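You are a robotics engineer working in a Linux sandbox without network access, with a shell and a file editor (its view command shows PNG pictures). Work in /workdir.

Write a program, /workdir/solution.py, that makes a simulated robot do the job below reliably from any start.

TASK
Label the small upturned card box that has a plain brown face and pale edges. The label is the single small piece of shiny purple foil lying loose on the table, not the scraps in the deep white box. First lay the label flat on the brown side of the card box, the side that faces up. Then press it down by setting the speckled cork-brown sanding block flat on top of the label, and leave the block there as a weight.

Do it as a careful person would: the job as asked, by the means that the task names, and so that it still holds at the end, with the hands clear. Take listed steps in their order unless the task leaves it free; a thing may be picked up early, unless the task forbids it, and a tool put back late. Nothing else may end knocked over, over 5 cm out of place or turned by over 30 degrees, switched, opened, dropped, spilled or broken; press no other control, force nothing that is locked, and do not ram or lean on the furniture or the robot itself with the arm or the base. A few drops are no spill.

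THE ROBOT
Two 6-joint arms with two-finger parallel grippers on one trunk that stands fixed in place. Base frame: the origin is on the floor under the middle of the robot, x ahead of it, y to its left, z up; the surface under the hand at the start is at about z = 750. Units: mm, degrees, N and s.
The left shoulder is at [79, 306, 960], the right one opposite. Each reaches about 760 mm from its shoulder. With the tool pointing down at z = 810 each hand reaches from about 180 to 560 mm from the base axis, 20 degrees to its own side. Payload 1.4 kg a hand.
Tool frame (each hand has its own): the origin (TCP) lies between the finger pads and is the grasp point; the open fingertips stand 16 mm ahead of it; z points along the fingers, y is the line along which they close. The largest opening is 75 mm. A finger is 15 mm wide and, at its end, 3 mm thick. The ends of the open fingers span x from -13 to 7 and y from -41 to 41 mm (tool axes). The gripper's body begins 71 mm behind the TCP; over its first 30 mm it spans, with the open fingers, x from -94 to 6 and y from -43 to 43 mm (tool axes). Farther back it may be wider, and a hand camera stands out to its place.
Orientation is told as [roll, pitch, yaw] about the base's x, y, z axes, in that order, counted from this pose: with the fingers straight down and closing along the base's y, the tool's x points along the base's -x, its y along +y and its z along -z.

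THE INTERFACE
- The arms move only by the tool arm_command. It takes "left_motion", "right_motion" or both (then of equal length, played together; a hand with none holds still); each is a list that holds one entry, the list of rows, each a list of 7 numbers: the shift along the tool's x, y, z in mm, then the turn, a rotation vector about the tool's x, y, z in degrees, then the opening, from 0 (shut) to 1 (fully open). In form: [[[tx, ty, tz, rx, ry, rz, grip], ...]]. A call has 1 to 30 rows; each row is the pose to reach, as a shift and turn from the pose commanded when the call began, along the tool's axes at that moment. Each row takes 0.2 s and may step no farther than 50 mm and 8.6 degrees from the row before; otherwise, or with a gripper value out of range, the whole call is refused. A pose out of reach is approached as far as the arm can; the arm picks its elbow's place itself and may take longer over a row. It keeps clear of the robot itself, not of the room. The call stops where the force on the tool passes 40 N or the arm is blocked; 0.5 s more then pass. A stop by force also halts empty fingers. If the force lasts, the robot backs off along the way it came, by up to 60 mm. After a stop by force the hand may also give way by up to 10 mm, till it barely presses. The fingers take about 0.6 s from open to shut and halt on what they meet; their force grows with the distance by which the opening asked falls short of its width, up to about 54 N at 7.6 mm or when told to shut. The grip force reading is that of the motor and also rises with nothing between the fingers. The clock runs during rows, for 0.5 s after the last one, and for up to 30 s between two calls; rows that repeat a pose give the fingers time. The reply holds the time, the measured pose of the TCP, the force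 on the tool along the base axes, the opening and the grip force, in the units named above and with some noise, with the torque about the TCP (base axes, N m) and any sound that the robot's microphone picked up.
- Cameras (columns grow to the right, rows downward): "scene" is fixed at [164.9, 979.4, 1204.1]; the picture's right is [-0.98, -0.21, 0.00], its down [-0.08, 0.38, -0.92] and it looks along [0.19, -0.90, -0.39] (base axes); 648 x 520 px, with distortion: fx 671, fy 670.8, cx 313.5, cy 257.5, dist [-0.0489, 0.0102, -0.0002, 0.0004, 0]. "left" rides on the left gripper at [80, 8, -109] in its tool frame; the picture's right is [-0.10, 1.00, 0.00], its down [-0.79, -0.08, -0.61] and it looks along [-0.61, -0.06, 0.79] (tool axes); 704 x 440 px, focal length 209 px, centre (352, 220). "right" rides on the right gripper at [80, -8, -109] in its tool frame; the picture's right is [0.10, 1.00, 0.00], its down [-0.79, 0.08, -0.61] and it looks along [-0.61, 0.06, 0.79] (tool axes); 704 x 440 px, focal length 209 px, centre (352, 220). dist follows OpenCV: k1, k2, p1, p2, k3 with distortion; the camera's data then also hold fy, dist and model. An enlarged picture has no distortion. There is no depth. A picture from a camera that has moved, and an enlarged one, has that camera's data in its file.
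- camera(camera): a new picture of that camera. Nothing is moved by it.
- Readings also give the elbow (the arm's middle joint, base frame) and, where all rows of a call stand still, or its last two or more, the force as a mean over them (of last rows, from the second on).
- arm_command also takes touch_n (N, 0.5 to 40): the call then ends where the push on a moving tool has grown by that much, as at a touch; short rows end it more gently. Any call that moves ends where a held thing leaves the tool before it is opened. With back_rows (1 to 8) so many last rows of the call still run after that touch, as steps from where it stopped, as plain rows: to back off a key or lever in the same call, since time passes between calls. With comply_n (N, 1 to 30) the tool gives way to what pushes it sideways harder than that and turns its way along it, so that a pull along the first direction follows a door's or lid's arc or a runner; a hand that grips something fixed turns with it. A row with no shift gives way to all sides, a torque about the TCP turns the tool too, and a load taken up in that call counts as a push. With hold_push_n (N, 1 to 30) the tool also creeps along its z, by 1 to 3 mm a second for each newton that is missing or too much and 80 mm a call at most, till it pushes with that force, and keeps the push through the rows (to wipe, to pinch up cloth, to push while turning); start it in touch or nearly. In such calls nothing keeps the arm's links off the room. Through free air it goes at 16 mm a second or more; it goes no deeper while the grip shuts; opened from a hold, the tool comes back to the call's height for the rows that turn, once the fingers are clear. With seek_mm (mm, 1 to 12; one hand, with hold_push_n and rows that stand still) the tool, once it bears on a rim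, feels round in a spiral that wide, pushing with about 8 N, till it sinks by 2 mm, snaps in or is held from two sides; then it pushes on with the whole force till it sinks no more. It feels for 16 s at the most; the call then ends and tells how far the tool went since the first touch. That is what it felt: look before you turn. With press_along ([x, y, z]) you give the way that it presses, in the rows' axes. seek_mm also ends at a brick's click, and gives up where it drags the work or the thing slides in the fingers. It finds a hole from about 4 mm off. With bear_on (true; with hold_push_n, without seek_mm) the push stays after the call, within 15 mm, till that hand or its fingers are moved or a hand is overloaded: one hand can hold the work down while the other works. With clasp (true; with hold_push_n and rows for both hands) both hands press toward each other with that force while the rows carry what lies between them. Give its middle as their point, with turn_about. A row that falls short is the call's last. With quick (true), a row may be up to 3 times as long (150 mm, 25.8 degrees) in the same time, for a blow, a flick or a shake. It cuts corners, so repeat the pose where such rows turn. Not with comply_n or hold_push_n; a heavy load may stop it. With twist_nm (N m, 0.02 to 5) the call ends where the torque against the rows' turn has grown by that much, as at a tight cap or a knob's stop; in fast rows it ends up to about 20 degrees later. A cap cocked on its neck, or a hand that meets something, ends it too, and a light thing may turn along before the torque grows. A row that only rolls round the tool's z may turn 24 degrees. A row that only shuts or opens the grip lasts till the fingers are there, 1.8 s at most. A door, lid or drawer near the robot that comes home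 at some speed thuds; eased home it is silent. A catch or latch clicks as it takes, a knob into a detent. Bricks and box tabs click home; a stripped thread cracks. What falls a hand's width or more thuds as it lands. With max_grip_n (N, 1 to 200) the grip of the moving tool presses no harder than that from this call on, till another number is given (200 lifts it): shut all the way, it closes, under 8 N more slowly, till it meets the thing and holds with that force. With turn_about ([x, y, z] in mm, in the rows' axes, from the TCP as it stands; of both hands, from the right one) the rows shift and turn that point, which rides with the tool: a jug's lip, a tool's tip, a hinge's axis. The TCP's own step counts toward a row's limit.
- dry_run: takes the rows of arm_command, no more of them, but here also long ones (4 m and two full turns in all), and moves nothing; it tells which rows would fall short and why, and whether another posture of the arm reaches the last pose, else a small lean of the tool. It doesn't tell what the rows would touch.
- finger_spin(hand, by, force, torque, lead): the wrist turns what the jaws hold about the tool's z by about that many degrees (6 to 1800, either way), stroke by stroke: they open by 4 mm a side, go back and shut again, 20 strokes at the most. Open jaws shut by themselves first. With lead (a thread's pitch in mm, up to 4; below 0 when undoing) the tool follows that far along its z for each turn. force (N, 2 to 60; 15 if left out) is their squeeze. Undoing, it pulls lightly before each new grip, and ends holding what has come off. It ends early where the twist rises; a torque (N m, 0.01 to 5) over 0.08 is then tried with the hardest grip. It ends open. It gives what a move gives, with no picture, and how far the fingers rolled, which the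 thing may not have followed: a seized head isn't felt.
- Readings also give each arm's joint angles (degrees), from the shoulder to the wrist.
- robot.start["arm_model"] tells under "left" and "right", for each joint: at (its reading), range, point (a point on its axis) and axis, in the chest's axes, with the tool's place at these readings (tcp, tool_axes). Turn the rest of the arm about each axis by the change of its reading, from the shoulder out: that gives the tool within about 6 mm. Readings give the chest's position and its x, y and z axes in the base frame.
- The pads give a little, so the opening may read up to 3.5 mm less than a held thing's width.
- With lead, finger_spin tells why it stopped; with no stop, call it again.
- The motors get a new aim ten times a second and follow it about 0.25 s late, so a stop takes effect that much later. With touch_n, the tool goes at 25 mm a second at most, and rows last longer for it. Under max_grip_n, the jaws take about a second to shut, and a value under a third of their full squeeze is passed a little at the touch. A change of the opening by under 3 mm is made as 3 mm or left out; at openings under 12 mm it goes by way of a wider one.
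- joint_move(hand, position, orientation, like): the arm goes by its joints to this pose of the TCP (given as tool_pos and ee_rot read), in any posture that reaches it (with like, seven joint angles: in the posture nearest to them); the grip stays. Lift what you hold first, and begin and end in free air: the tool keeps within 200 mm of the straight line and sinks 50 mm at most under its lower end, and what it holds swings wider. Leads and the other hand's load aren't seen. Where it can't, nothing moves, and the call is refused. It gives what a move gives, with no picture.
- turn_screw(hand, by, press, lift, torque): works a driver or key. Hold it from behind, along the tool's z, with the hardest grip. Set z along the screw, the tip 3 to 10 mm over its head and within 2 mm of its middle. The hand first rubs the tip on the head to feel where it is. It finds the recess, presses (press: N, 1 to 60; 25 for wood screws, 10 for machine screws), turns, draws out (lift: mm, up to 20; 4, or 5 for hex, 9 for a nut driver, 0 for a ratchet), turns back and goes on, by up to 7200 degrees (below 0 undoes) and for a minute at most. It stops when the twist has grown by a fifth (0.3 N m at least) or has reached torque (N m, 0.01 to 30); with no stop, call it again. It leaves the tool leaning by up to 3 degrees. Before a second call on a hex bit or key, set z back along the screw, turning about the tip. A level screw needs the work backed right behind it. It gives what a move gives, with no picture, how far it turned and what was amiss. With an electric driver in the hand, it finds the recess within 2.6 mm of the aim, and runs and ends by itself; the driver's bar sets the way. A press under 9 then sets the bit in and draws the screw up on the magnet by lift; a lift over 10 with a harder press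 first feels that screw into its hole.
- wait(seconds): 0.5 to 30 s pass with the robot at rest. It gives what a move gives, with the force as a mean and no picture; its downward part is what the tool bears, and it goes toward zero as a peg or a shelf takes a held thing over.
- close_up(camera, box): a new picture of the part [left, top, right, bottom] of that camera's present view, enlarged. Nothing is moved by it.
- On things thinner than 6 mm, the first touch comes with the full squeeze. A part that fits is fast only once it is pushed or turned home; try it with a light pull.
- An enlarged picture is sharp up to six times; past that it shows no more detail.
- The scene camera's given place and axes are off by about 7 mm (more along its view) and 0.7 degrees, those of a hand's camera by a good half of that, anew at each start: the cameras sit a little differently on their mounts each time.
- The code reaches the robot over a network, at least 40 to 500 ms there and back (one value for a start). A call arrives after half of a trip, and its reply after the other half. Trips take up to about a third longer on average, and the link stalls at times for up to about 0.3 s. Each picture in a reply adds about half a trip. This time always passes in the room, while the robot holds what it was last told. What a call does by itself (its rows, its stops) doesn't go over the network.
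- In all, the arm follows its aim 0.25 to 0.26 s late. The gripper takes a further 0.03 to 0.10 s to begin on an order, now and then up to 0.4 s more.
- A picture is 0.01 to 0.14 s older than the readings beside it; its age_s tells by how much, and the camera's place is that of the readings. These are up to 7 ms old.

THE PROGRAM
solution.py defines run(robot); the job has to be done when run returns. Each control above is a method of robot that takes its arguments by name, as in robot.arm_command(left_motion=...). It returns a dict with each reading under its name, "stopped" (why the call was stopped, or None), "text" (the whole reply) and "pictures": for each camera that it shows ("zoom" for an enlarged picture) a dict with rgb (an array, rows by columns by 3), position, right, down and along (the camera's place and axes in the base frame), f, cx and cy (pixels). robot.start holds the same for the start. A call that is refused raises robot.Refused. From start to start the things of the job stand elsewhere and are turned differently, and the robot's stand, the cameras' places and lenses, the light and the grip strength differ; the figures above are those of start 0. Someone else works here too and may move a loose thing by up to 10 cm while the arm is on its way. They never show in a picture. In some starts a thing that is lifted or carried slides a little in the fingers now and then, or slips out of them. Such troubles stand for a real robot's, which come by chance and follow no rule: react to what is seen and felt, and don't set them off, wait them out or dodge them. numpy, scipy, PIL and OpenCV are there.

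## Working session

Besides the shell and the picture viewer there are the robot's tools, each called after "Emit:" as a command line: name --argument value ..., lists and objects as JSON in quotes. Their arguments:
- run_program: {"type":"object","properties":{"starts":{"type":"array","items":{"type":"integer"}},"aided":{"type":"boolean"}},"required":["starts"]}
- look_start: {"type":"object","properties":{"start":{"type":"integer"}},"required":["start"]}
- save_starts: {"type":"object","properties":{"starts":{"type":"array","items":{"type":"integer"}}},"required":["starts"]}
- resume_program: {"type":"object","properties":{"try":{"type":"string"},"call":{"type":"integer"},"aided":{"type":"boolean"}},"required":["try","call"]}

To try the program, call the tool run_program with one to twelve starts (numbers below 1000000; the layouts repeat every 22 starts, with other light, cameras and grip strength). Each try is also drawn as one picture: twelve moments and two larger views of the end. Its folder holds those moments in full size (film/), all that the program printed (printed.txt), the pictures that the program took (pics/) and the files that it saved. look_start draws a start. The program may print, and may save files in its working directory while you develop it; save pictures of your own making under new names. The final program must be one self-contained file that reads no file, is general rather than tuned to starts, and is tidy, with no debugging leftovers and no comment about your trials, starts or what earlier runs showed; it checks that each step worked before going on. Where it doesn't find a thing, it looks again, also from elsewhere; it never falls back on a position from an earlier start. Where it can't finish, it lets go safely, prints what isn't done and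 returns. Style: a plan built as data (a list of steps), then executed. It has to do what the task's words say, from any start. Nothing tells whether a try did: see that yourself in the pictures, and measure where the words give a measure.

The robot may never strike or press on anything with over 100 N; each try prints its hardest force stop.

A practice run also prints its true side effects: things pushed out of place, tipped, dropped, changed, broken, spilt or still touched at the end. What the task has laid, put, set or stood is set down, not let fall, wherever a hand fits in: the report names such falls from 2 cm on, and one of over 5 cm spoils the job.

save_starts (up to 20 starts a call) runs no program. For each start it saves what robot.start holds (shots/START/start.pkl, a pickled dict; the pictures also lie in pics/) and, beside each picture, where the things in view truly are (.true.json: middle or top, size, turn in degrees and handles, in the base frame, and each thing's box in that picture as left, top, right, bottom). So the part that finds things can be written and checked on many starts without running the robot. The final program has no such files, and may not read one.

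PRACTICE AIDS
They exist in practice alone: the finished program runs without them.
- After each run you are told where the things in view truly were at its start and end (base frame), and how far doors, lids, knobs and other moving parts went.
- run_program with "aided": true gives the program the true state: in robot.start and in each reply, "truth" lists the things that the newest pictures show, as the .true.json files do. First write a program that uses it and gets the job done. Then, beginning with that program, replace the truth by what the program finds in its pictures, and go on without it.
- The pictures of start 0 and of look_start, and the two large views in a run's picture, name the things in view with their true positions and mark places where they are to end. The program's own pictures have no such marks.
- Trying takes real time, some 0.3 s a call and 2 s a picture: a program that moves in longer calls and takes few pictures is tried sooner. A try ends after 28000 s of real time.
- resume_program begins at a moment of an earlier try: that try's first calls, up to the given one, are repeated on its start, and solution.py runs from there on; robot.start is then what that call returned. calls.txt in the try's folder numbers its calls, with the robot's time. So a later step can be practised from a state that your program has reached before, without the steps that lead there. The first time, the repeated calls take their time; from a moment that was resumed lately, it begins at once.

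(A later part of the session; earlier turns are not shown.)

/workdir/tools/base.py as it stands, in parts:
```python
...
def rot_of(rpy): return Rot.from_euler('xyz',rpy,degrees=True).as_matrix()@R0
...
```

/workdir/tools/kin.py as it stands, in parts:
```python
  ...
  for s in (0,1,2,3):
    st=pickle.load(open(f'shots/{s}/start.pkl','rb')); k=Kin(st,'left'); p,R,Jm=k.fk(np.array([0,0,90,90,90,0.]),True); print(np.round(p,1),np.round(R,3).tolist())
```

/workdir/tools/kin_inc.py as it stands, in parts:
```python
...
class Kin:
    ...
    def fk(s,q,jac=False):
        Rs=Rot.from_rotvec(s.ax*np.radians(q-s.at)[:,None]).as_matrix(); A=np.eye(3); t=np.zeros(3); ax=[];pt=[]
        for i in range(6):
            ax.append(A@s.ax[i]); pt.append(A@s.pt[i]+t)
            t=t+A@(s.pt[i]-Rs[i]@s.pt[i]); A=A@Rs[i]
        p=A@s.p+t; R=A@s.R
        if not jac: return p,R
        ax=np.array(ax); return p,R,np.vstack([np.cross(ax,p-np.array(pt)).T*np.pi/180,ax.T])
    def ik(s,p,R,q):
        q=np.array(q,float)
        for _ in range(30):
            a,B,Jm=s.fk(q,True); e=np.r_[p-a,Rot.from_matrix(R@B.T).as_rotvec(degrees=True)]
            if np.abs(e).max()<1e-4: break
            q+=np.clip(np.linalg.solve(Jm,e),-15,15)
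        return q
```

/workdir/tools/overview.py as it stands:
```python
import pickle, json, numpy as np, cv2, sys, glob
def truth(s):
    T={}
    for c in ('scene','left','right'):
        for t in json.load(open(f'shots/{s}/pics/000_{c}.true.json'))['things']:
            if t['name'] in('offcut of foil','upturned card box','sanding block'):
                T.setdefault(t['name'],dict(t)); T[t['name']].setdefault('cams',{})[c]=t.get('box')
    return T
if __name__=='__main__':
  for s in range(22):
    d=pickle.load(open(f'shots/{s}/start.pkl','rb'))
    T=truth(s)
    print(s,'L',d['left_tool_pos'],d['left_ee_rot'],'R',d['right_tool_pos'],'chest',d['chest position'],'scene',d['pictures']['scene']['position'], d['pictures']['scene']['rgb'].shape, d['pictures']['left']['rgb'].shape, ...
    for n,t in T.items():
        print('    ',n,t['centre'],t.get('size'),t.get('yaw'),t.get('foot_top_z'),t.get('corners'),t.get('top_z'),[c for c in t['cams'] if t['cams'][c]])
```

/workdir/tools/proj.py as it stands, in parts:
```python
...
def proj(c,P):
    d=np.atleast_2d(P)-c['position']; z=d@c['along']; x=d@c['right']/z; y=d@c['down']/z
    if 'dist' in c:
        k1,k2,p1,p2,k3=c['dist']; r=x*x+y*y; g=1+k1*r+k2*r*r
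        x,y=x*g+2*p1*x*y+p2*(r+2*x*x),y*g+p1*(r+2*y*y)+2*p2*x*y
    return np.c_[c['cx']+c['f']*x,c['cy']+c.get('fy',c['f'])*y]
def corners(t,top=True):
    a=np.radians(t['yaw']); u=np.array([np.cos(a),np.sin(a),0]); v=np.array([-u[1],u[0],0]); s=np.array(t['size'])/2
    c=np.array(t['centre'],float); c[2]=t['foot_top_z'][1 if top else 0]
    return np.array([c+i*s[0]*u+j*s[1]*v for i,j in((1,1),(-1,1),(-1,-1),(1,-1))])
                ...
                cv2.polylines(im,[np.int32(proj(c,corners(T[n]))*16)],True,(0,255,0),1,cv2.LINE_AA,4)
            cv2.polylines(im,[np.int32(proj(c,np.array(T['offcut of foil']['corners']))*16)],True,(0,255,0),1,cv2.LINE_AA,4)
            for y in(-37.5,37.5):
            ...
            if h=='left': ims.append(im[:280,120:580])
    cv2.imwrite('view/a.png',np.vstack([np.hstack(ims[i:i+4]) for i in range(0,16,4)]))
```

```bash
cd /workdir; cat > tools/pnp.py <<'E'
import sys,pickle,numpy as np,cv2
sys.path.insert(0,'tools')
from kin import *
from proj import proj,corners
from scipy.optimize import least_squares
def white(c):
    im=c['rgb'][::4,::4].astype(np.float32)+1
    v,u=np.mgrid[0:c['rgb'].shape[0]:4,0:c['rgb'].shape[1]:4]
    d=c['along']+((u-c['cx'])/c['f'])[...,None]*c['right']+((v-c['cy'])/c['f'])[...,None]*c['down']
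    t=(750-c['position'][2])/np.minimum(d[...,2],-1e-3); P=c['position']+t[...,None]*d
    on=(P[...,0]>200)&(P[...,0]<650)&(np.abs(P[...,1]-130)<450)
    a=np.log(im[...,0]/im[...,1]); b=np.log(im[...,1]/im[...,2])
    m=on&(np.abs(a+.03)<.13)&(np.abs(b)<.13)
    m&=im[...,1]>0.6*np.percentile(im[...,1][m],90)
    return np.median(im[m],axis=0)
def feats(c,s=0.8):
    im=(cv2.GaussianBlur(c['rgb'].astype(np.float32),(0,0),s)+1)/white(c)
    return np.log(im[...,0]/im[...,1]),np.log(im[...,1]/im[...,2]),im.max(axis=2)
def outline(c,guess):
    a,b,v=feats(c); w=a+b
    m=((w>0.42)&(a>0.16)&(a<.5)&(b<.62)&(v>.45)).astype(np.uint8)
    m=cv2.morphologyEx(m,cv2.MORPH_OPEN,np.ones((3,3),np.uint8))
    n,lab=cv2.connectedComponents(m,connectivity=4)
    g=np.zeros_like(m); cv2.fillConvexPoly(g,np.int32(guess),1)
    cnt=np.bincount(lab[g>0],minlength=n); cnt[0]=0
    if cnt.max()<200: return None
    m=(lab==cnt.argmax()).astype(np.uint8)
    ct=max(cv2.findContours(m,cv2.RETR_EXTERNAL,cv2.CHAIN_APPROX_NONE)[0],key=len)[:,0]
    vmin=cv2.erode(v,np.ones((7,7),np.uint8)); wmin=cv2.erode(w,np.ones((7,7),np.uint8))
    H,W=m.shape; ok=(ct[:,0]>2)&(ct[:,0]<W-3)&(ct[:,1]>2)&(ct[:,1]<H-3)&(vmin[ct[:,1],ct[:,0]]>.36)&(wmin[ct[:,1],ct[:,0]]<.35)
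    return ct[ok].astype(float)
def poly_dist(poly,pts):
    h=cv2.convexHull(poly.astype(np.float32),returnPoints=False)[:,0]; p=poly[h]; e=np.roll(p,-1,0)-p
    n=np.c_[e[:,1],-e[:,0]]/np.linalg.norm(e,axis=1)[:,None]
    n*=np.sign(((p-p.mean(0))*n).sum(1))[:,None]
    return (pts@n.T-(p*n).sum(1)).max(1)
def moved(c,p,x):
    E=Rot.from_rotvec(x[3:6],degrees=True).as_matrix(); d=dict(c)
    d['position']=p+x[:3]+E@(c['position']-p)
    for k in('right','down','along'): d[k]=E@c[k]
    return d
def things(L):
    T={}
    for o in L:
        for t in o.get('truth',[]):
            if t['name'] in('upturned card box','sanding block'): T[t['name']]=t
    return T
def shapes(T,inset=2.0):
    b=dict(T['upturned card box']); b['size']=np.array(b['size'])-2*inset
    return [corners(b),np.vstack([corners(T['sanding block']),corners(T['sanding block'],False)])]
if __name__=='__main__':
  np.set_printoptions(precision=1,suppress=True,linewidth=200,sign=' ')
  for r in sys.argv[1:]:
    L=pickle.load(open(f'runs/{r}/log.pkl','rb')); T=things(L); S=shapes(T); ims=[]
    for o in L:
        if 'left_tool_pos' in o: last=o
        c=o['pictures'].get('left')
        if c is None: continue
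        p=np.array(last['left_tool_pos']); obs=[]
        for P in S:
            if ((P-c['position'])@c['along']).min()<20: continue
            pts=outline(c,cv2.convexHull(proj(c,P).astype(np.float32))[:,0])
            if pts is not None and len(pts)>60: obs.append((P,pts))
        if not obs: continue
        def res(x):
            d=moved(c,p,x); return np.concatenate([poly_dist(proj(d,P),pts)+.5 for P,pts in obs]+[x/[20,20,20,10,10,10]])
        f=least_squares(res,np.zeros(6),loss='soft_l1',f_scale=1); f=least_squares(res,f.x,loss='cauchy',f_scale=.7)
        q=np.array(last['left_joint angles'])[J]; Z=Rot.from_euler('z',q[0],degrees=True).as_matrix()
        print(q,'n',[len(p) for _,p in obs],'med %.2f'%np.median(np.abs(f.fun)),'dp',f.x[:3],'rot(arm frame)',Z@f.x[3:])
        im=c['rgb'][:,:,::-1].copy(); d=moved(c,p,f.x)
        for P,pts in obs:
            cv2.polylines(im,[np.int32(cv2.convexHull(proj(d,P).astype(np.float32))*16)],True,(0,255,0),1,cv2.LINE_AA,4); im[np.int32(pts[:,1]),np.int32(pts[:,0])]=(255,0,0)
        ims.append(cv2.resize(im,None,fx=.66,fy=.66,interpolation=cv2.INTER_AREA))
    while len(ims)%4: ims.append(ims[0]*0)
    cv2.imwrite(f'view/{r}.png',np.vstack([np.hstack(ims[i:i+4]) for i in range(0,len(ims),4)]))
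E
python3 tools/pnp.py 007_start3 007_start5 007_start16
```

```text
[-6.6 23.7 85.4 70.4 89.5 -7.2] n [253] med 0.21 dp [ 5.5  6.1 -1.1] rot(arm frame) [-2.3  1.1  7.6]
[-7.7 45.4 63.1 70.6 89.8 -7.9] n [473] med 0.22 dp [ 6.6  5.8 -0.8] rot(arm frame) [-2.5  0.8  7.5]
[ -0.1  39.2  64.2  76.6  89.8 -49.5] n [478] med 0.20 dp [ 5.   6.8 -2.4] rot(arm frame) [-3.3  1.4  7.8]
[ -0.9  38.8  76.4  65.5  89.8 -50.5] n [550] med 0.24 dp [ 5.2  2.7 -3.1] rot(arm frame) [-2.6  1.5  7.7]
[  2.6  22.7  89.4  68.1  89.8 -97. ] n [374] med 0.20 dp [ 1.1  3.  -3.9] rot(arm frame) [-3.   1.9  8. ]
[-8.  42.4 57.2 79.9 90.  -8.5] n [355, 91] med 1.58 dp [ 71.3   6.1 -49.2] rot(arm frame) [  0.  37.   3.]
[-16.2  44.1  54.7  81.   90.   33.3] n [430] med 0.23 dp [ 2.3  7.5  0.2] rot(arm frame) [-2.2  1.4  7.4]
[-15.1  40.7  73.2  66.7  90.   34.8] n [488] med 0.24 dp [ 2.8 10.  -0.5] rot(arm frame) [-2.   1.5  7.8]
[ 31.1  41.8  65.1  72.7  89.6 -30.4] n [128] med 0.29 dp [  3.4  31.4 -15. ] rot(arm frame) [-5.2 -1.3  6.8]
[ 15.8  13.4  99.7  67.6  90.3  15.7] n [319, 166] med 0.26 dp [ 3.3 -0.4  5.3] rot(arm frame) [ 2.2 -3.8 -0.4]
[  11.7    4.8  100.2   75.5   90.2   11.9] n [384, 141] med 0.26 dp [ 3.5  0.   6. ] rot(arm frame) [ 2.2 -3.8 -0.6]
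[  11.5    5.1  109.7   64.7   90.1   11.9] n [409, 154] med 0.27 dp [ 2.7 -0.   6.1] rot(arm frame) [ 2.1 -3.9 -0.5]
[  11.8    6.4  120.3   52.9   90.1   11.8] n [519, 181] med 0.29 dp [ 3.2  0.8  5.8] rot(arm frame) [ 2.1 -3.8 -0.3]
[ 25.5   4.1 112.7  64.   90.1 -24.1] n [361] med 0.21 dp [ 5.7 -6.3  6.6] rot(arm frame) [ 2.4 -3.6 -0.2]
[ 25.    4.5 122.3  52.6  90.1 -24.8] n [405] med 0.21 dp [ 4.5 -6.6  7.1] rot(arm frame) [ 2.1 -4.2 -0.3]
[ 36.9  -6.7 123.2  64.1  89.9 -62.3] n [449] med 0.25 dp [  3.2 -12.4   9. ] rot(arm frame) [ 2.3 -3.8 -0.2]
[  12.5    1.   115.1   64.1   90.    11.9] n [419, 140] med 0.28 dp [ 2.6 -0.1  6. ] rot(arm frame) [ 2.2 -4.  -0.6]
[ -1.2  -1.9 118.1  64.   90.1  48.5] n [411] med 0.22 dp [-2.9  2.4  5.6] rot(arm frame) [ 3.  -4.3 -0.5]
[  2.1  -1.8 129.3  52.1  90.1  52. ] n [470] med 0.23 dp [-1.9  3.4  5.2] rot(arm frame) [ 3.  -4.5 -0.3]
[ 30.1  16.8  92.   71.   89.8  30. ] n [306, 150] med 0.27 dp [ 1.  -4.1  6. ] rot(arm frame) [ 2.9 -4.4 -0.5]
[ 43.4  35.3  68.9  75.5  89.7  43.3] n [242, 189] med 0.27 dp [-0.7 -7.6  4.9] rot(arm frame) [ 3.1 -4.  -0.5]
[54.5 32.8 81.1 66.7 89.9 -6.9] n [98] med 0.25 dp [-10.9   9.2   3.8] rot(arm frame) [ 0.8 -9.8  1.4]
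[ 25.9   7.1  90.2  83.2  89.8  25.8] n [115, 108] med 0.34 dp [-8.1 -5.2 -3.4] rot(arm frame) [ 0.3 -5.7 -0.7]
[  3.5  39.3  62.3  78.5  90.2   3.6] n [361, 143] med 0.24 dp [-2.8 -2.5 -0.2] rot(arm frame) [-0.6 -4.9 -0.3]
[  3.5  38.4  76.4  65.4  90.3   3.4] n [453, 75] med 0.22 dp [-2.2 -2.7 -0.3] rot(arm frame) [-0.4 -5.5 -0.2]
[ 12.2  34.8  72.4  73.9  90.1 -37.3] n [472] med 0.24 dp [-3.4 -4.5 -0.3] rot(arm frame) [-0.3 -4.4 -0.1]
[ 11.8  34.   82.4  63.2  90.1 -38. ] n [551] med 0.24 dp [-2.8 -5.9  0.3] rot(arm frame) [-0.4 -4.5 -0.4]
[ 17.3  20.7  92.3  67.2  90.  -82.3] n [404] med 0.18 dp [-5.8 -4.5  2. ] rot(arm frame) [-0.4 -4.8 -0. ]
[  3.6  34.   71.2  74.8  90.    3.2] n [341, 175] med 0.23 dp [-2.  -2.8 -0.3] rot(arm frame) [-0.7 -4.7 -0.4]
[-5.4 32.6 75.  72.9 90.1 44.3] n [487] med 0.21 dp [-1.7 -0.5  2.2] rot(arm frame) [-0.1 -4.9 -0.5]
[-3.7 31.5 88.1 61.  90.1 46.3] n [540] med 0.24 dp [ 0.2  1.6  1.2] rot(arm frame) [-0.2 -4.2 -0.2]
[ 17.3  42.6  52.2  84.9  89.7  17. ] n [339, 170] med 0.24 dp [-4.2 -4.8  0.1] rot(arm frame) [-0.4 -4.7 -0.3]
[ 40.   40.1  68.3  71.6  89.8 -21.3] n [100] med 0.21 dp [ 0.3  7.7  3.2] rot(arm frame) [-2.5 -4.  -1.6]
```

View /workdir/view/007_start5.png

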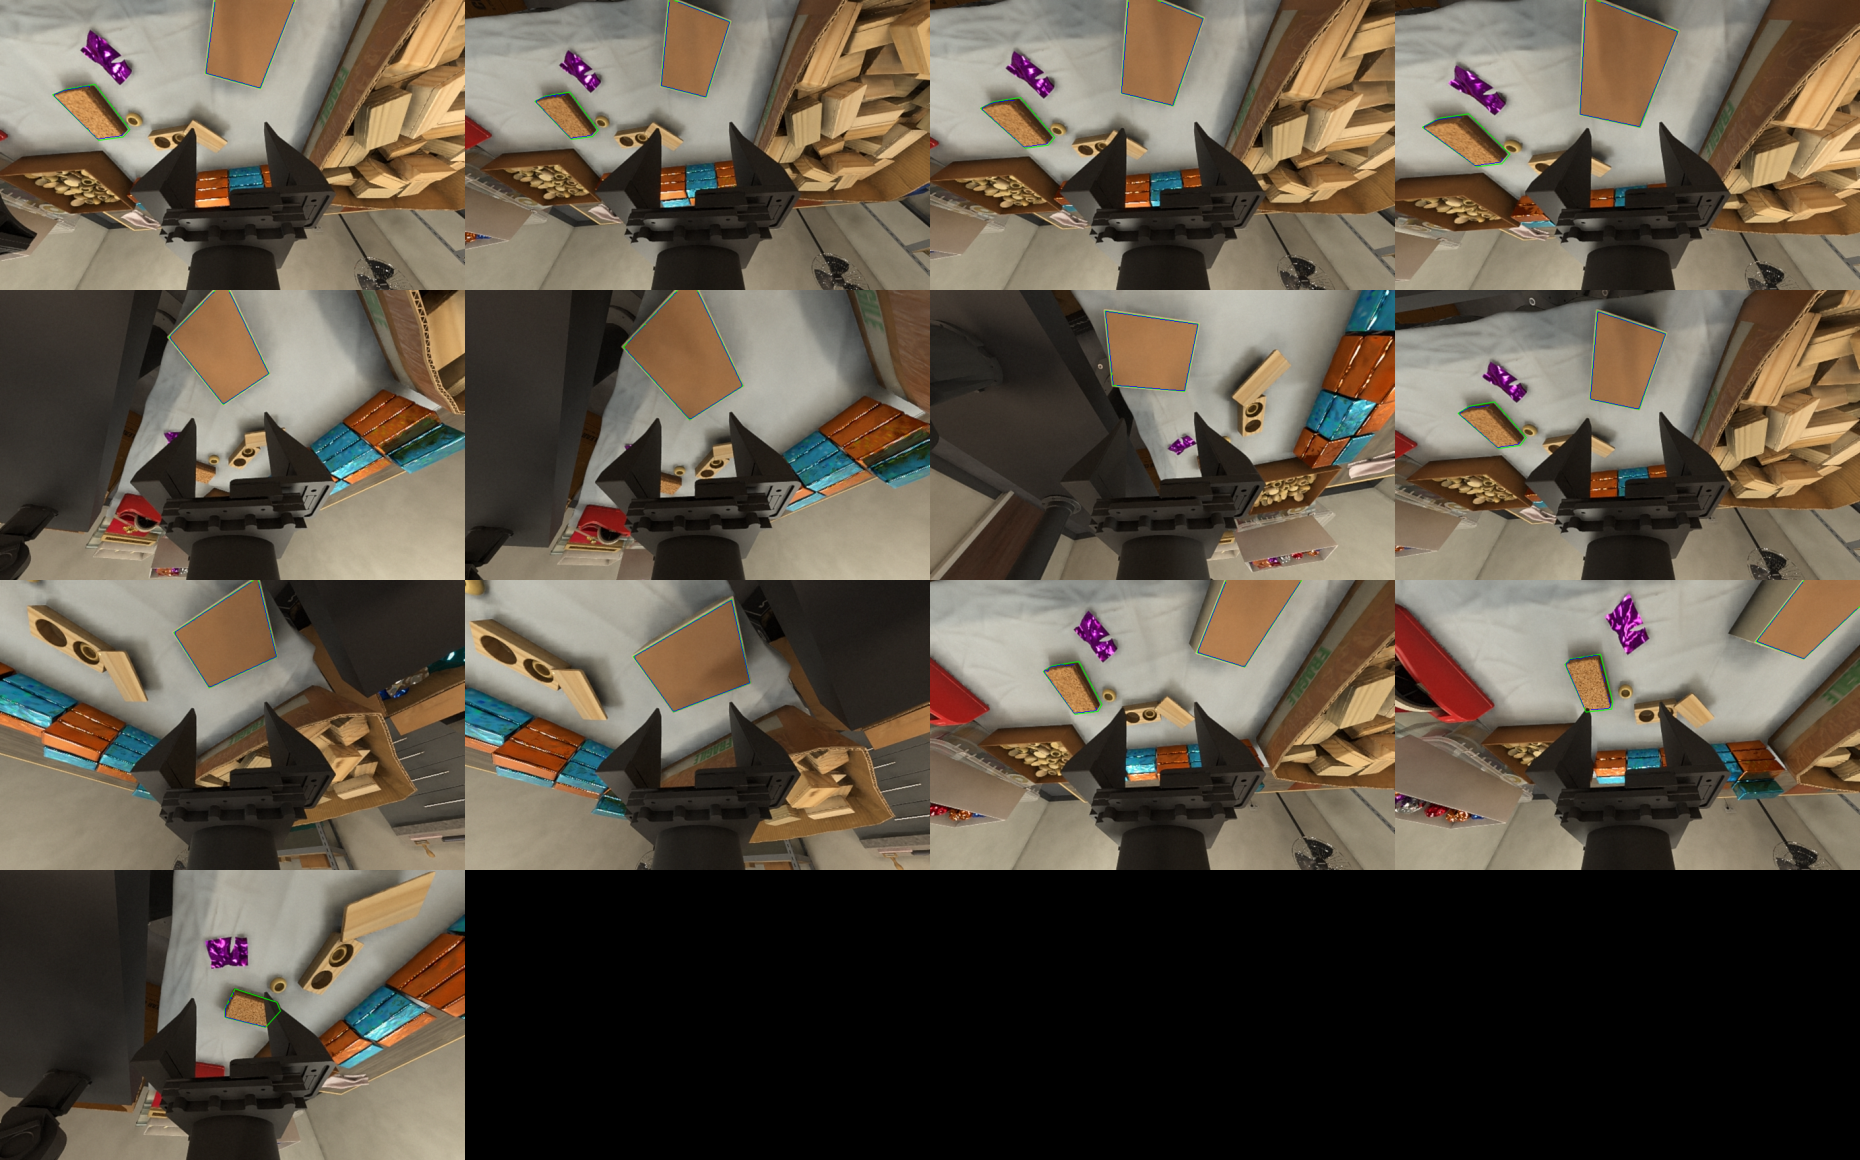

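```bash
cd /workdir; cat > tools/ba.py <<'E'
import sys; sys.path.insert(0,'tools')
from pnp import *
np.set_printoptions(precision=1,suppress=True,linewidth=200,sign=' ')
def cam_true(k,o,c,x,h='left'):
    p=np.array(o[h+'_tool_pos']); R=rot_of(o[h+'_ee_rot']); q=k.ik(p,R,np.array(o[h+'_joint angles'])[J])
    return q,R.T@(c['position']-p),R.T@np.c_[c['right'],c['down'],c['along']]
for r in sys.argv[1:]:
    L=pickle.load(open(f'runs/{r}/log.pkl','rb')); T=things(L); k=Kin(L[0],'left'); V=[]
    for o in L:
        if 'left_tool_pos' in o: last=o
        c=o['pictures'].get('left')
        if c is None: continue
        P=shapes(T)[0]
        if ((P-c['position'])@c['along']).min()<20: continue
        pts=outline(c,cv2.convexHull(proj(c,P).astype(np.float32))[:,0])
        if pts is not None and len(pts)>230: V.append((c,pts,*cam_true(k,last,c,0)))
    def cam(v,x,e=np.zeros(6)):
        c,pts,q,t,M=v; p,R=k.fk(q+x[:6]); d=dict(c); d['position']=p+R@(t+x[6:9]); A=R@Rot.from_rotvec(x[9:12],degrees=True).as_matrix()@M
        d['right'],d['down'],d['along']=A.T; return moved(d,p,e)
    def res(x):
        P=shapes(T,x[12])[0]
        return np.concatenate([poly_dist(proj(cam(v,x),P),v[1])+.5 for v in V]+[3*x[:12]/[3,3,3,5,5,5,4,4,4,.4,.4,.4]])
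    f=least_squares(res,np.r_[np.zeros(12),2],loss='soft_l1',f_scale=1); f=least_squares(res,f.x,loss='cauchy',f_scale=1); x=f.x
    print(r,'dq',x[:6],'mount',x[6:9],x[9:12],'inset %.2f'%x[12],'med %.2f'%np.median(np.abs(f.fun)))
    P=shapes(T,x[12])[0]
    for v in V:
        g=least_squares(lambda e:np.r_[poly_dist(proj(cam(v,x,e),P),v[1])+.5,e/[5,5,5,1,1,1]],np.zeros(6),loss='cauchy',f_scale=.7)
        print('   ',v[2],g.x,'tcp err',k.fk(v[2]+x[:6])[0]-k.fk(v[2])[0])
E
python3 tools/ba.py 007_start3 007_start5 007_start16
```

```text
007_start3 dq [-1.  -4.5  2.6 -0.7 -1.2  6.6] mount [-10.3   9.7   7.9] [ 1.   2.2 -0. ] inset -0.86 med 0.57
    [-6.6 23.8 85.4 70.4 89.5 -7.3] [-1.2 -1.7  5.7  0.6  0.2  0.2] tcp err [-7.6 -3.6 14.3]
    [-7.7 45.4 63.2 70.5 89.8 -7.9] [ 0.7 -3.2 -0.9  1.1 -0.2 -0.1] tcp err [-3.8 -1.7 20.9]
    [ -0.1  39.2  64.2  76.6  89.9 -49.5] [ 5.8  3.2  0.9 -1.   2.2  0.3] tcp err [-10.    0.1  18.9]
    [ -0.9  38.9  76.4  65.5  89.9 -50.6] [ 3.4  1.9 -1.8 -1.1  2.2  0.1] tcp err [-8.4 -0.1 18.6]
    [  2.6  22.7  89.5  68.1  89.8 -97. ] [12.3  9.7  3.6 -4.3  5.6  0.3] tcp err [-13.1   3.9  14.7]
    [-8.  42.5 57.  80.  90.  -8.6] [-0.2 -5.1  2.7  1.6 -0.3 -0. ] tcp err [-5.9 -2.2 19.9]
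    [-16.2  44.   54.7  80.9  90.   33.3] [-0.2 -5.1  3.3  1.4  0.5 -0.1] tcp err [-1.8 -0.7 21.4]
    [-15.1  40.7  73.2  66.7  90.   34.8] [ 2.3 -1.9 -0.3  1.3  1.6  0.2] tcp err [-0.3 -0.4 20.3]
007_start5 dq [ 3.  -4.6  5.7 -5.6  2.5  2.5] mount [-13.4   8.   -6.8] [ 0.3  1.3  0. ] inset 3.47 med 0.69
    [ 15.8  13.3  99.8  67.5  90.3  15.7] [-2.4  1.5 -4.5  0.4 -0.9  0.1] tcp err [-4.9 -8.2 -3.6]
    [  11.7    4.8  100.2   75.4   90.2   11.9] [-5.7  0.9 -1.1  0.  -1.6 -0. ] tcp err [-3.6 -6.9 -6.7]
    [  11.5    5.1  109.7   64.6   90.1   11.8] [-4.7  0.1 -0.4  0.2 -1.8  0.1] tcp err [-4.3 -6.7 -6.1]
    [  11.7    6.4  120.3   52.8   90.1   11.8] [-1.9 -0.3 -0.1  0.3 -1.5  0.3] tcp err [-5.  -6.  -5.4]
    [ 25.4   4.1 112.7  63.9  90.  -24.1] [-2.7  0.9 -0.2  0.1 -1.3  0.2] tcp err [-5.6 -4.9 -5.6]
    [ 25.    4.5 122.3  52.6  90.1 -24.9] [-1.9 -0.2  0.2 -0.3 -1.5 -0. ] tcp err [-6.1 -4.4 -4.7]
    [ 36.9  -6.6 123.2  64.1  89.9 -62.4] [ 1.2 -1.5  3.1  0.3  0.   0.2] tcp err [-4.8 -2.1 -7.1]
    [  12.5    0.9  115.2   64.1   90.    11.9] [-3.9 -1.4  0.8  0.2 -1.8 -0. ] tcp err [-4.3 -5.4 -7.9]
    [ -1.2  -1.9 118.2  64.   90.1  48.5] [-0.2 -1.1  1.6  0.6 -0.3 -0. ] tcp err [-3.  -5.7 -8.8]
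    [  2.1  -1.9 129.3  52.   90.1  52. ] [ 2.7 -2.3  2.4  1.1 -0.4  0.2] tcp err [-4.  -4.8 -8.1]
    [ 30.1  16.8  92.1  71.   89.8  30. ] [-0.6  2.  -1.8 -0.1 -1.   0. ] tcp err [-6.9 -8.  -2.2]
    [ 43.4  35.3  69.   75.4  89.6  43.3] [ 0.5  0.7 -0.1 -0.2 -0.3  0.2] tcp err [ -9.3 -11.3   4.3]
007_start16 dq [-0.2  1.1 -0.3 -0.8 -0.8 -0.5] mount [-0.2  5.4 -0.2] [ 1.8 -1.1  0. ] inset 2.79 med 0.70
    [  3.5  39.3  62.3  78.5  90.2   3.5] [-7.5 -6.3  0.4  3.  -3.4  0.1] tcp err [ 3.9 -0.8 -6.4]
    [  3.6  38.5  76.2  65.5  90.3   3.5] [-5.4 -5.   1.1  2.7 -3.2  0.1] tcp err [ 3.2 -0.8 -6.3]
    [ 12.2  34.8  72.4  73.9  90.1 -37.4] [-8.5 -3.5  0.5  1.9 -4.5  0.3] tcp err [ 3.8 -1.5 -6.5]
    [ 11.8  33.9  82.5  63.1  90.1 -38. ] [-7.9 -4.9  1.6  1.7 -4.7  0.1] tcp err [ 3.4 -1.4 -6.4]
    [ 17.4  20.6  92.4  67.1  90.1 -82.2] [-9.6 -0.4  2.  -0.2 -5.9  0.4] tcp err [ 3.9 -2.3 -5.6]
    [  3.6  34.   71.2  74.9  90.    3.3] [-6.2 -5.5  0.2  2.3 -3.1 -0. ] tcp err [ 4.  -0.8 -6.1]
    [-5.4 32.5 75.  72.9 90.1 44.3] [-5.5 -3.7  2.6  2.  -3.  -0.1] tcp err [ 3.9 -0.3 -5.6]
    [-3.7 31.5 88.2 60.9 90.1 46.3] [-2.5 -0.6  2.   1.5 -2.3  0.2] tcp err [ 3.2 -0.5 -5.3]
    [ 17.3  42.5  52.4  84.7  89.7  17. ] [-9.9 -4.5 -0.7  1.3 -3.7 -0. ] tcp err [ 3.8 -1.7 -6.4]
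```

```bash
cd /workdir; cat > tools/ba2.py <<'E'
import sys; sys.path.insert(0,'tools')
from pnp import *
np.set_printoptions(precision=1,suppress=True,linewidth=200,sign=' ')
def cam_true(k,o,c,h='left'):
    p=np.array(o[h+'_tool_pos']); R=rot_of(o[h+'_ee_rot']); q=k.ik(p,R,np.array(o[h+'_joint angles'])[J])
    return q,R.T@(c['position']-p),R.T@np.c_[c['right'],c['down'],c['along']]
RV=lambda v:Rot.from_rotvec(v,degrees=True).as_matrix()
for r in sys.argv[1:]:
  L=pickle.load(open(f'runs/{r}/log.pkl','rb')); T=things(L); k=Kin(L[0],'left'); V=[]
  for o in L:
        if 'left_tool_pos' in o: last=o
        c=o['pictures'].get('left')
        if c is None: continue
        P=shapes(T)[0]
        if ((P-c['position'])@c['along']).min()<20: continue
        pts=outline(c,cv2.convexHull(proj(c,P).astype(np.float32))[:,0])
        if pts is not None and len(pts)>230: V.append((c,pts,*cam_true(k,last,c)))
  print(r,'given mount',np.std([v[3] for v in V],axis=0),V[0][3])
  for mode in ('arm','joints'):
    def pose(q,x):
        if mode=='joints': return k.fk(q+x[:6])
        p,R=k.fk(q); Z=RV([0,0,-q[0]]); return p+Z@x[:3],RV(Z@x[3:6])@R
    def cam(v,x,e=np.zeros(6)):
        c,pts,q,t,M=v; p,R=pose(q,x); d=dict(c); d['position']=p+R@(t+x[6:9]); A=R@RV(x[9:12])@M
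        d['right'],d['down'],d['along']=A.T; return moved(d,p,e)
    def res(x):
        P=shapes(T,x[12])[0]
        return np.concatenate([poly_dist(proj(cam(v,x),P),v[1])+.5 for v in V]+[3*x[:12]/[8,8,8,8,8,8,4,4,4,.4,.4,.4]])
    f=least_squares(res,np.r_[np.zeros(12),2],x_scale='jac'); f=least_squares(res,f.x,loss='cauchy',f_scale=1); x=f.x
    print(mode,x[:6],'mount',x[6:9],x[9:12],'inset %.2f'%x[12],'med %.2f'%np.median(np.abs(f.fun)))
    P=shapes(T,x[12])[0]; G=[]
    for v in V:
        G.append(least_squares(lambda e:np.r_[poly_dist(proj(cam(v,x,e),P),v[1])+.5,e/[5,5,5,1,1,1]],np.zeros(6),loss='cauchy',f_scale=.7).x)
    print('    rms',np.sqrt(np.mean(np.square(G),0)),'max',np.abs(G).max(0))
E
python3 tools/ba2.py 007_start3 007_start5 007_start16
```

```text
007_start3 given mount [ 0.6  0.7  0.2] [  81.6    7.2 -109. ]
arm [  2.8   4.1  74.5  -1.2   0.5 -16.9] mount [-11.5 -26.7  69.8] [  1.2   1.7 -24.6] inset 0.89 med 0.63
    rms [ 4.8  6.1  1.9  1.9  1.6  0.2] max [  8.1  12.1   3.2   4.    2.3   0.5]
joints [-1.  -4.5  2.6 -0.7 -1.2  6.6] mount [-10.3   9.7   7.9] [ 1.   2.2 -0. ] inset -0.86 med 0.57
    rms [ 5.   4.7  2.9  1.9  2.3  0.2] max [ 12.3   9.7   5.7   4.3   5.6   0.3]
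007_start5 given mount [ 0.6  0.4  0.2] [  79.5    9.  -109.1]
arm [-7.4 -2.3 19.3  0.2 -6.2 -0.3] mount [-17.7  -3.5  18.6] [-2.5  2.7 -0. ] inset 3.81 med 0.60
    rms [ 5.3  2.2  1.5  1.1  2.1  0.2] max [ 8.2  5.9  2.7  2.3  2.6  0.3]
joints [  2.3  -2.8   3.4  -3.9   2.3 107.2] mount [-169.1   99.6   -3.8] [   0.1    0.5  105.3] inset 3.37 med 0.65
    rms [ 2.8  1.2  1.5  0.3  1.4  0.2] max [ 5.1  2.3  2.8  0.7  1.9  0.3]
007_start16 given mount [ 0.7  1.   0.1] [  78.7    8.1 -108.9]
arm [ -8.9   2.   32.7  -1.3  -5.4 -16.4] mount [-14.  -24.1  33.8] [ -0.8   2.2 -16.2] inset 2.75 med 0.57
    rms [ 4.3  3.6  1.4  1.6  1.5  0.1] max [ 8.3  7.3  2.4  3.1  2.4  0.2]
joints [-0.2  1.1 -0.3 -0.8 -0.8 -0.5] mount [-0.2  5.3 -0.2] [ 1.8 -1.1  0. ] inset 2.79 med 0.70
    rms [ 7.4  4.3  1.5  2.   3.9  0.2] max [ 9.9  6.3  2.6  3.   5.9  0.4]
```

```bash
cd /workdir; sed -i 's/f=least_squares(res,np.r_\[np.zeros(12),2\],x_scale=.jac.); f=least_squares(res,f.x,loss=.cauchy.,f_scale=1); x=f.x/x=gn(res,np.r_[np.zeros(12),2]); f=type("F",(),dict(fun=res(x)))/' tools/ba2.py
python3 - <<'E'
s=open('/workdir/tools/ba2.py').read()
s=s.replace("for r in sys.argv","""def gn(res,x):
    for scale in (30,10,5,3,2,1,1,1,1,1):
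        r=res(x); Jm=np.array([(res(x+1e-3*e)-r)/1e-3 for e in np.eye(len(x))]).T
        w=1/(1+(r/scale)**2); w[-12:]=1
        x=x-np.linalg.solve(Jm.T@(w[:,None]*Jm)+1e-3*np.eye(len(x)),Jm.T@(w*r))
    return x
for r in sys.argv""",1)
open('/workdir/tools/ba2.py','w').write(s)
E
python3 tools/ba2.py 007_start3 007_start5 007_start16
```

```text
007_start3 given mount [ 0.6  0.7  0.2] [  81.6    7.2 -109. ]
arm [ 1.6  5.7  7.8 -1.9  1.   7.4] mount [-6.2  2.   6.7] [ 0.8  0.6 -0.1] inset 1.36 med 0.94
    rms [ 1.   2.5  1.7  0.8  0.6  0.2] max [ 2.2  4.   2.9  1.6  0.9  0.5]
joints [-0.9 -4.3  2.  -0.2 -1.   6.5] mount [-7.7  7.9 11. ] [ 0.7  1.5 -0.2] inset -0.71 med 0.61
    rms [ 5.5  3.7  2.9  1.5  2.6  0.2] max [ 12.5   8.4   5.6   3.7   5.7   0.4]
007_start5 given mount [ 0.6  0.4  0.2] [  79.5    9.  -109.1]
arm [-2.8 -3.5 -0.8  1.3 -4.3 -0.2] mount [-12.9   1.7   0.8] [-0.8  1.2 -0.1] inset 3.90 med 0.69
    rms [ 4.3  1.4  1.4  0.6  1.9  0.2] max [ 7.5  4.2  2.7  1.5  2.6  0.4]
joints [ 2.5 -3.6  4.1 -4.1  2.1  2. ] mount [-10.2   6.6  -2.1] [ 0.2  0.4 -0.1] inset 3.70 med 0.75
    rms [ 3.2  1.5  1.8  0.4  1.5  0.1] max [ 6.2  3.3  4.   1.1  2.1  0.3]
007_start16 given mount [ 0.7  1.   0.1] [  78.7    8.1 -108.9]
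arm [-4.8 -0.8  0.9 -1.1 -4.4 -0.4] mount [-10.3  -1.2   3. ] [ 0.   1.5 -0.2] inset 2.84 med 0.68
    rms [ 3.4  2.9  1.5  1.5  1.4  0.1] max [ 7.1  5.1  2.4  2.8  2.3  0.2]
joints [-0.3  1.4 -0.  -1.2 -1.  -0.7] mount [-2.1  2.9 -2.4] [ 1.2 -0.7 -0.1] inset 3.21 med 0.78
    rms [ 7.7  3.9  1.8  1.9  4.2  0.2] max [ 11.7   6.2   2.7   2.9   5.1   0.4]
```

```bash
cd /workdir; cat >> tools/ba2.py <<'E'
    if mode=='arm' and '16' in r:
      x=np.array([-2.8,-2.5,-.2,-.5,-4.8,-.3,0,0,0,0,0,0,2]); P=shapes(T,2)[0]
      for v in V:
        d=poly_dist(proj(cam(v,x),P),v[1])+.5; print(v[2],np.percentile(d,[5,25,50,75,95]),cam(v,0*x)['position']-v[0]['position'],np.round(cam(v,0*x)['along']-v[0]['along'],3)*100, v[0]['f'],v[0]['cx'],v[0]['cy'])
E
python3 tools/ba2.py 007_start16
```

```text
007_start16 given mount [ 0.7  1.   0.1] [  78.7    8.1 -108.9]
arm [-4.8 -0.8  0.9 -1.1 -4.4 -0.4] mount [-10.3  -1.2   3. ] [ 0.   1.5 -0.2] inset 2.84 med 0.68
    rms [ 3.4  2.9  1.5  1.5  1.4  0.1] max [ 7.1  5.1  2.4  2.8  2.3  0.2]
[  3.5  39.3  62.3  78.5  90.2   3.5] [-0.6 -0.3  0.1  0.5  1.1] [ 0.  0. -0.] [ 0. -0.  0.] 209.4 352.0 220.0
[  3.6  38.5  76.2  65.5  90.3   3.5] [-1.4 -0.9  1.3  2.3  2.9] [-0.  0. -0.] [ 0.  0.  0.] 209.4 352.0 220.0
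[ 12.2  34.8  72.4  73.9  90.1 -37.4] [-2.6 -1.1  1.2  1.9  2.7] [-0.  0. -0.] [ 0. -0.  0.] 209.4 352.0 220.0
[ 11.8  33.9  82.5  63.1  90.1 -38. ] [-4.  -3.1  3.2  5.5  6.2] [-0.  0. -0.] [ 0. -0.  0.] 209.4 352.0 220.0
[ 17.4  20.6  92.4  67.1  90.1 -82.2] [-4.3 -1.1 -0.4  0.3  5.9] [-0. -0.  0.] [ 0.  0. -0.] 209.4 352.0 220.0
[  3.6  34.   71.2  74.9  90.    3.3] [-1.2 -0.6  0.1  1.3  1.8] [-0.  0. -0.] [ 0.  0.  0.] 209.4 352.0 220.0
[-5.4 32.5 75.  72.9 90.1 44.3] [-3.6 -2.4  0.9  2.8  5.6] [-0. -0. -0.] [ 0. -0.  0.] 209.4 352.0 220.0
[-3.7 31.5 88.2 60.9 90.1 46.3] [-4.9 -2.9  1.4  9.6 10.3] [-0. -0. -0.] [ 0.  0.  0.] 209.4 352.0 220.0
[ 17.3  42.5  52.4  84.7  89.7  17. ] [-3.3 -2.7  1.3  1.8  2.1] [-0.  0. -0.] [-0. -0.  0.] 209.4 352.0 220.0
joints [-0.3  1.4 -0.  -1.2 -1.  -0.7] mount [-2.1  2.9 -2.4] [ 1.2 -0.7 -0.1] inset 3.21 med 0.78
    rms [ 7.7  3.9  1.8  1.9  4.2  0.2] max [ 11.7   6.2   2.7   2.9   5.1   0.4]
```

```bash
cd /workdir; cat > tools/maps.py <<'E'
import sys; sys.path.insert(0,'tools')
from pnp import *
def topdown(c,z,x0,y0,n=220,mm=2):
    X,Y=np.meshgrid(x0+n*mm/2-mm*np.arange(n),y0+n*mm/2-mm*np.arange(n),indexing='ij')
    P=np.c_[X.ravel(),Y.ravel(),np.full(X.size,z)]; u=proj(c,P).astype(np.float32).reshape(n,n,2)
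    u[(((P-c['position'])@c['along'])<5).reshape(n,n)]=-9
    return cv2.remap(c['rgb'][:,:,::-1].copy(),u[...,0],u[...,1],cv2.INTER_LINEAR)
# several starts, with cameras corrected on the box and block, shifted into the label's frame
cams=[]
for s in (3,19,21,18,0,16,1,4):
    d=pickle.load(open(f'shots/{s}/start.pkl','rb'))
    from overview import truth
    T=truth(s); S=shapes(T); f=np.array(T['offcut of foil']['centre']); f[2]=0
    for h in('left','right'):
        c=d['pictures'][h]; p=np.array(d[h+'_tool_pos']); obs=[]
        for P in S:
            pts=outline(c,cv2.convexHull(proj(c,P).astype(np.float32))[:,0])
            if pts is not None and len(pts)>60: obs.append((P,pts))
        if not obs: continue
        res=lambda x:np.concatenate([poly_dist(proj(moved(c,p,x),P),pts)+.5 for P,pts in obs]+[x/[2,2,2,4,4,4]])
        r=least_squares(res,np.zeros(6),loss='soft_l1',f_scale=2); c=moved(c,p,r.x); c['position']=c['position']-f
        if len(obs)==2 and np.median(abs(r.fun))<.6: cams.append((s,h,c))
print([(s,h) for s,h,c in cams])
rows=[]
for h,(x0,y0) in (('left',(60,350)),('right',(120,-330))):
    row=[]
    for z in ((750,860,885,910) if h=='left' else (750,815,920,950)):
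        m=np.float32([topdown(c,z,x0,y0) for s,hh,c in cams if hh==h]); im=cv2.resize(np.uint8(np.median(m,axis=0)),None,fx=2,fy=2)
        for g in range(-600,700,100):
            v=int(x0+220-g); u=int(y0+220-g)
            cv2.line(im,(0,v),(440,v),(0,255,0),1); cv2.line(im,(u,0),(u,440),(0,255,0),1); cv2.putText(im,str(g),(2,v-2),0,.45,(0,255,255)); cv2.putText(im,str(g),(u+2,436),0,.45,(0,255,255))
        cv2.putText(im,f'z={z}',(200,15),0,.6,(0,255,255),2); row.append(im)
    rows.append(np.hstack(row))
cv2.imwrite('view/a.png',np.vstack(rows))
E
python3 tools/maps.py
```

```text
[(3, 'right'), (19, 'left'), (19, 'right'), (21, 'left'), (21, 'right'), (18, 'left'), (18, 'right'), (0, 'left'), (16, 'left'), (16, 'right'), (1, 'left'), (1, 'right'), (4, 'left'), (4, 'right')]
```

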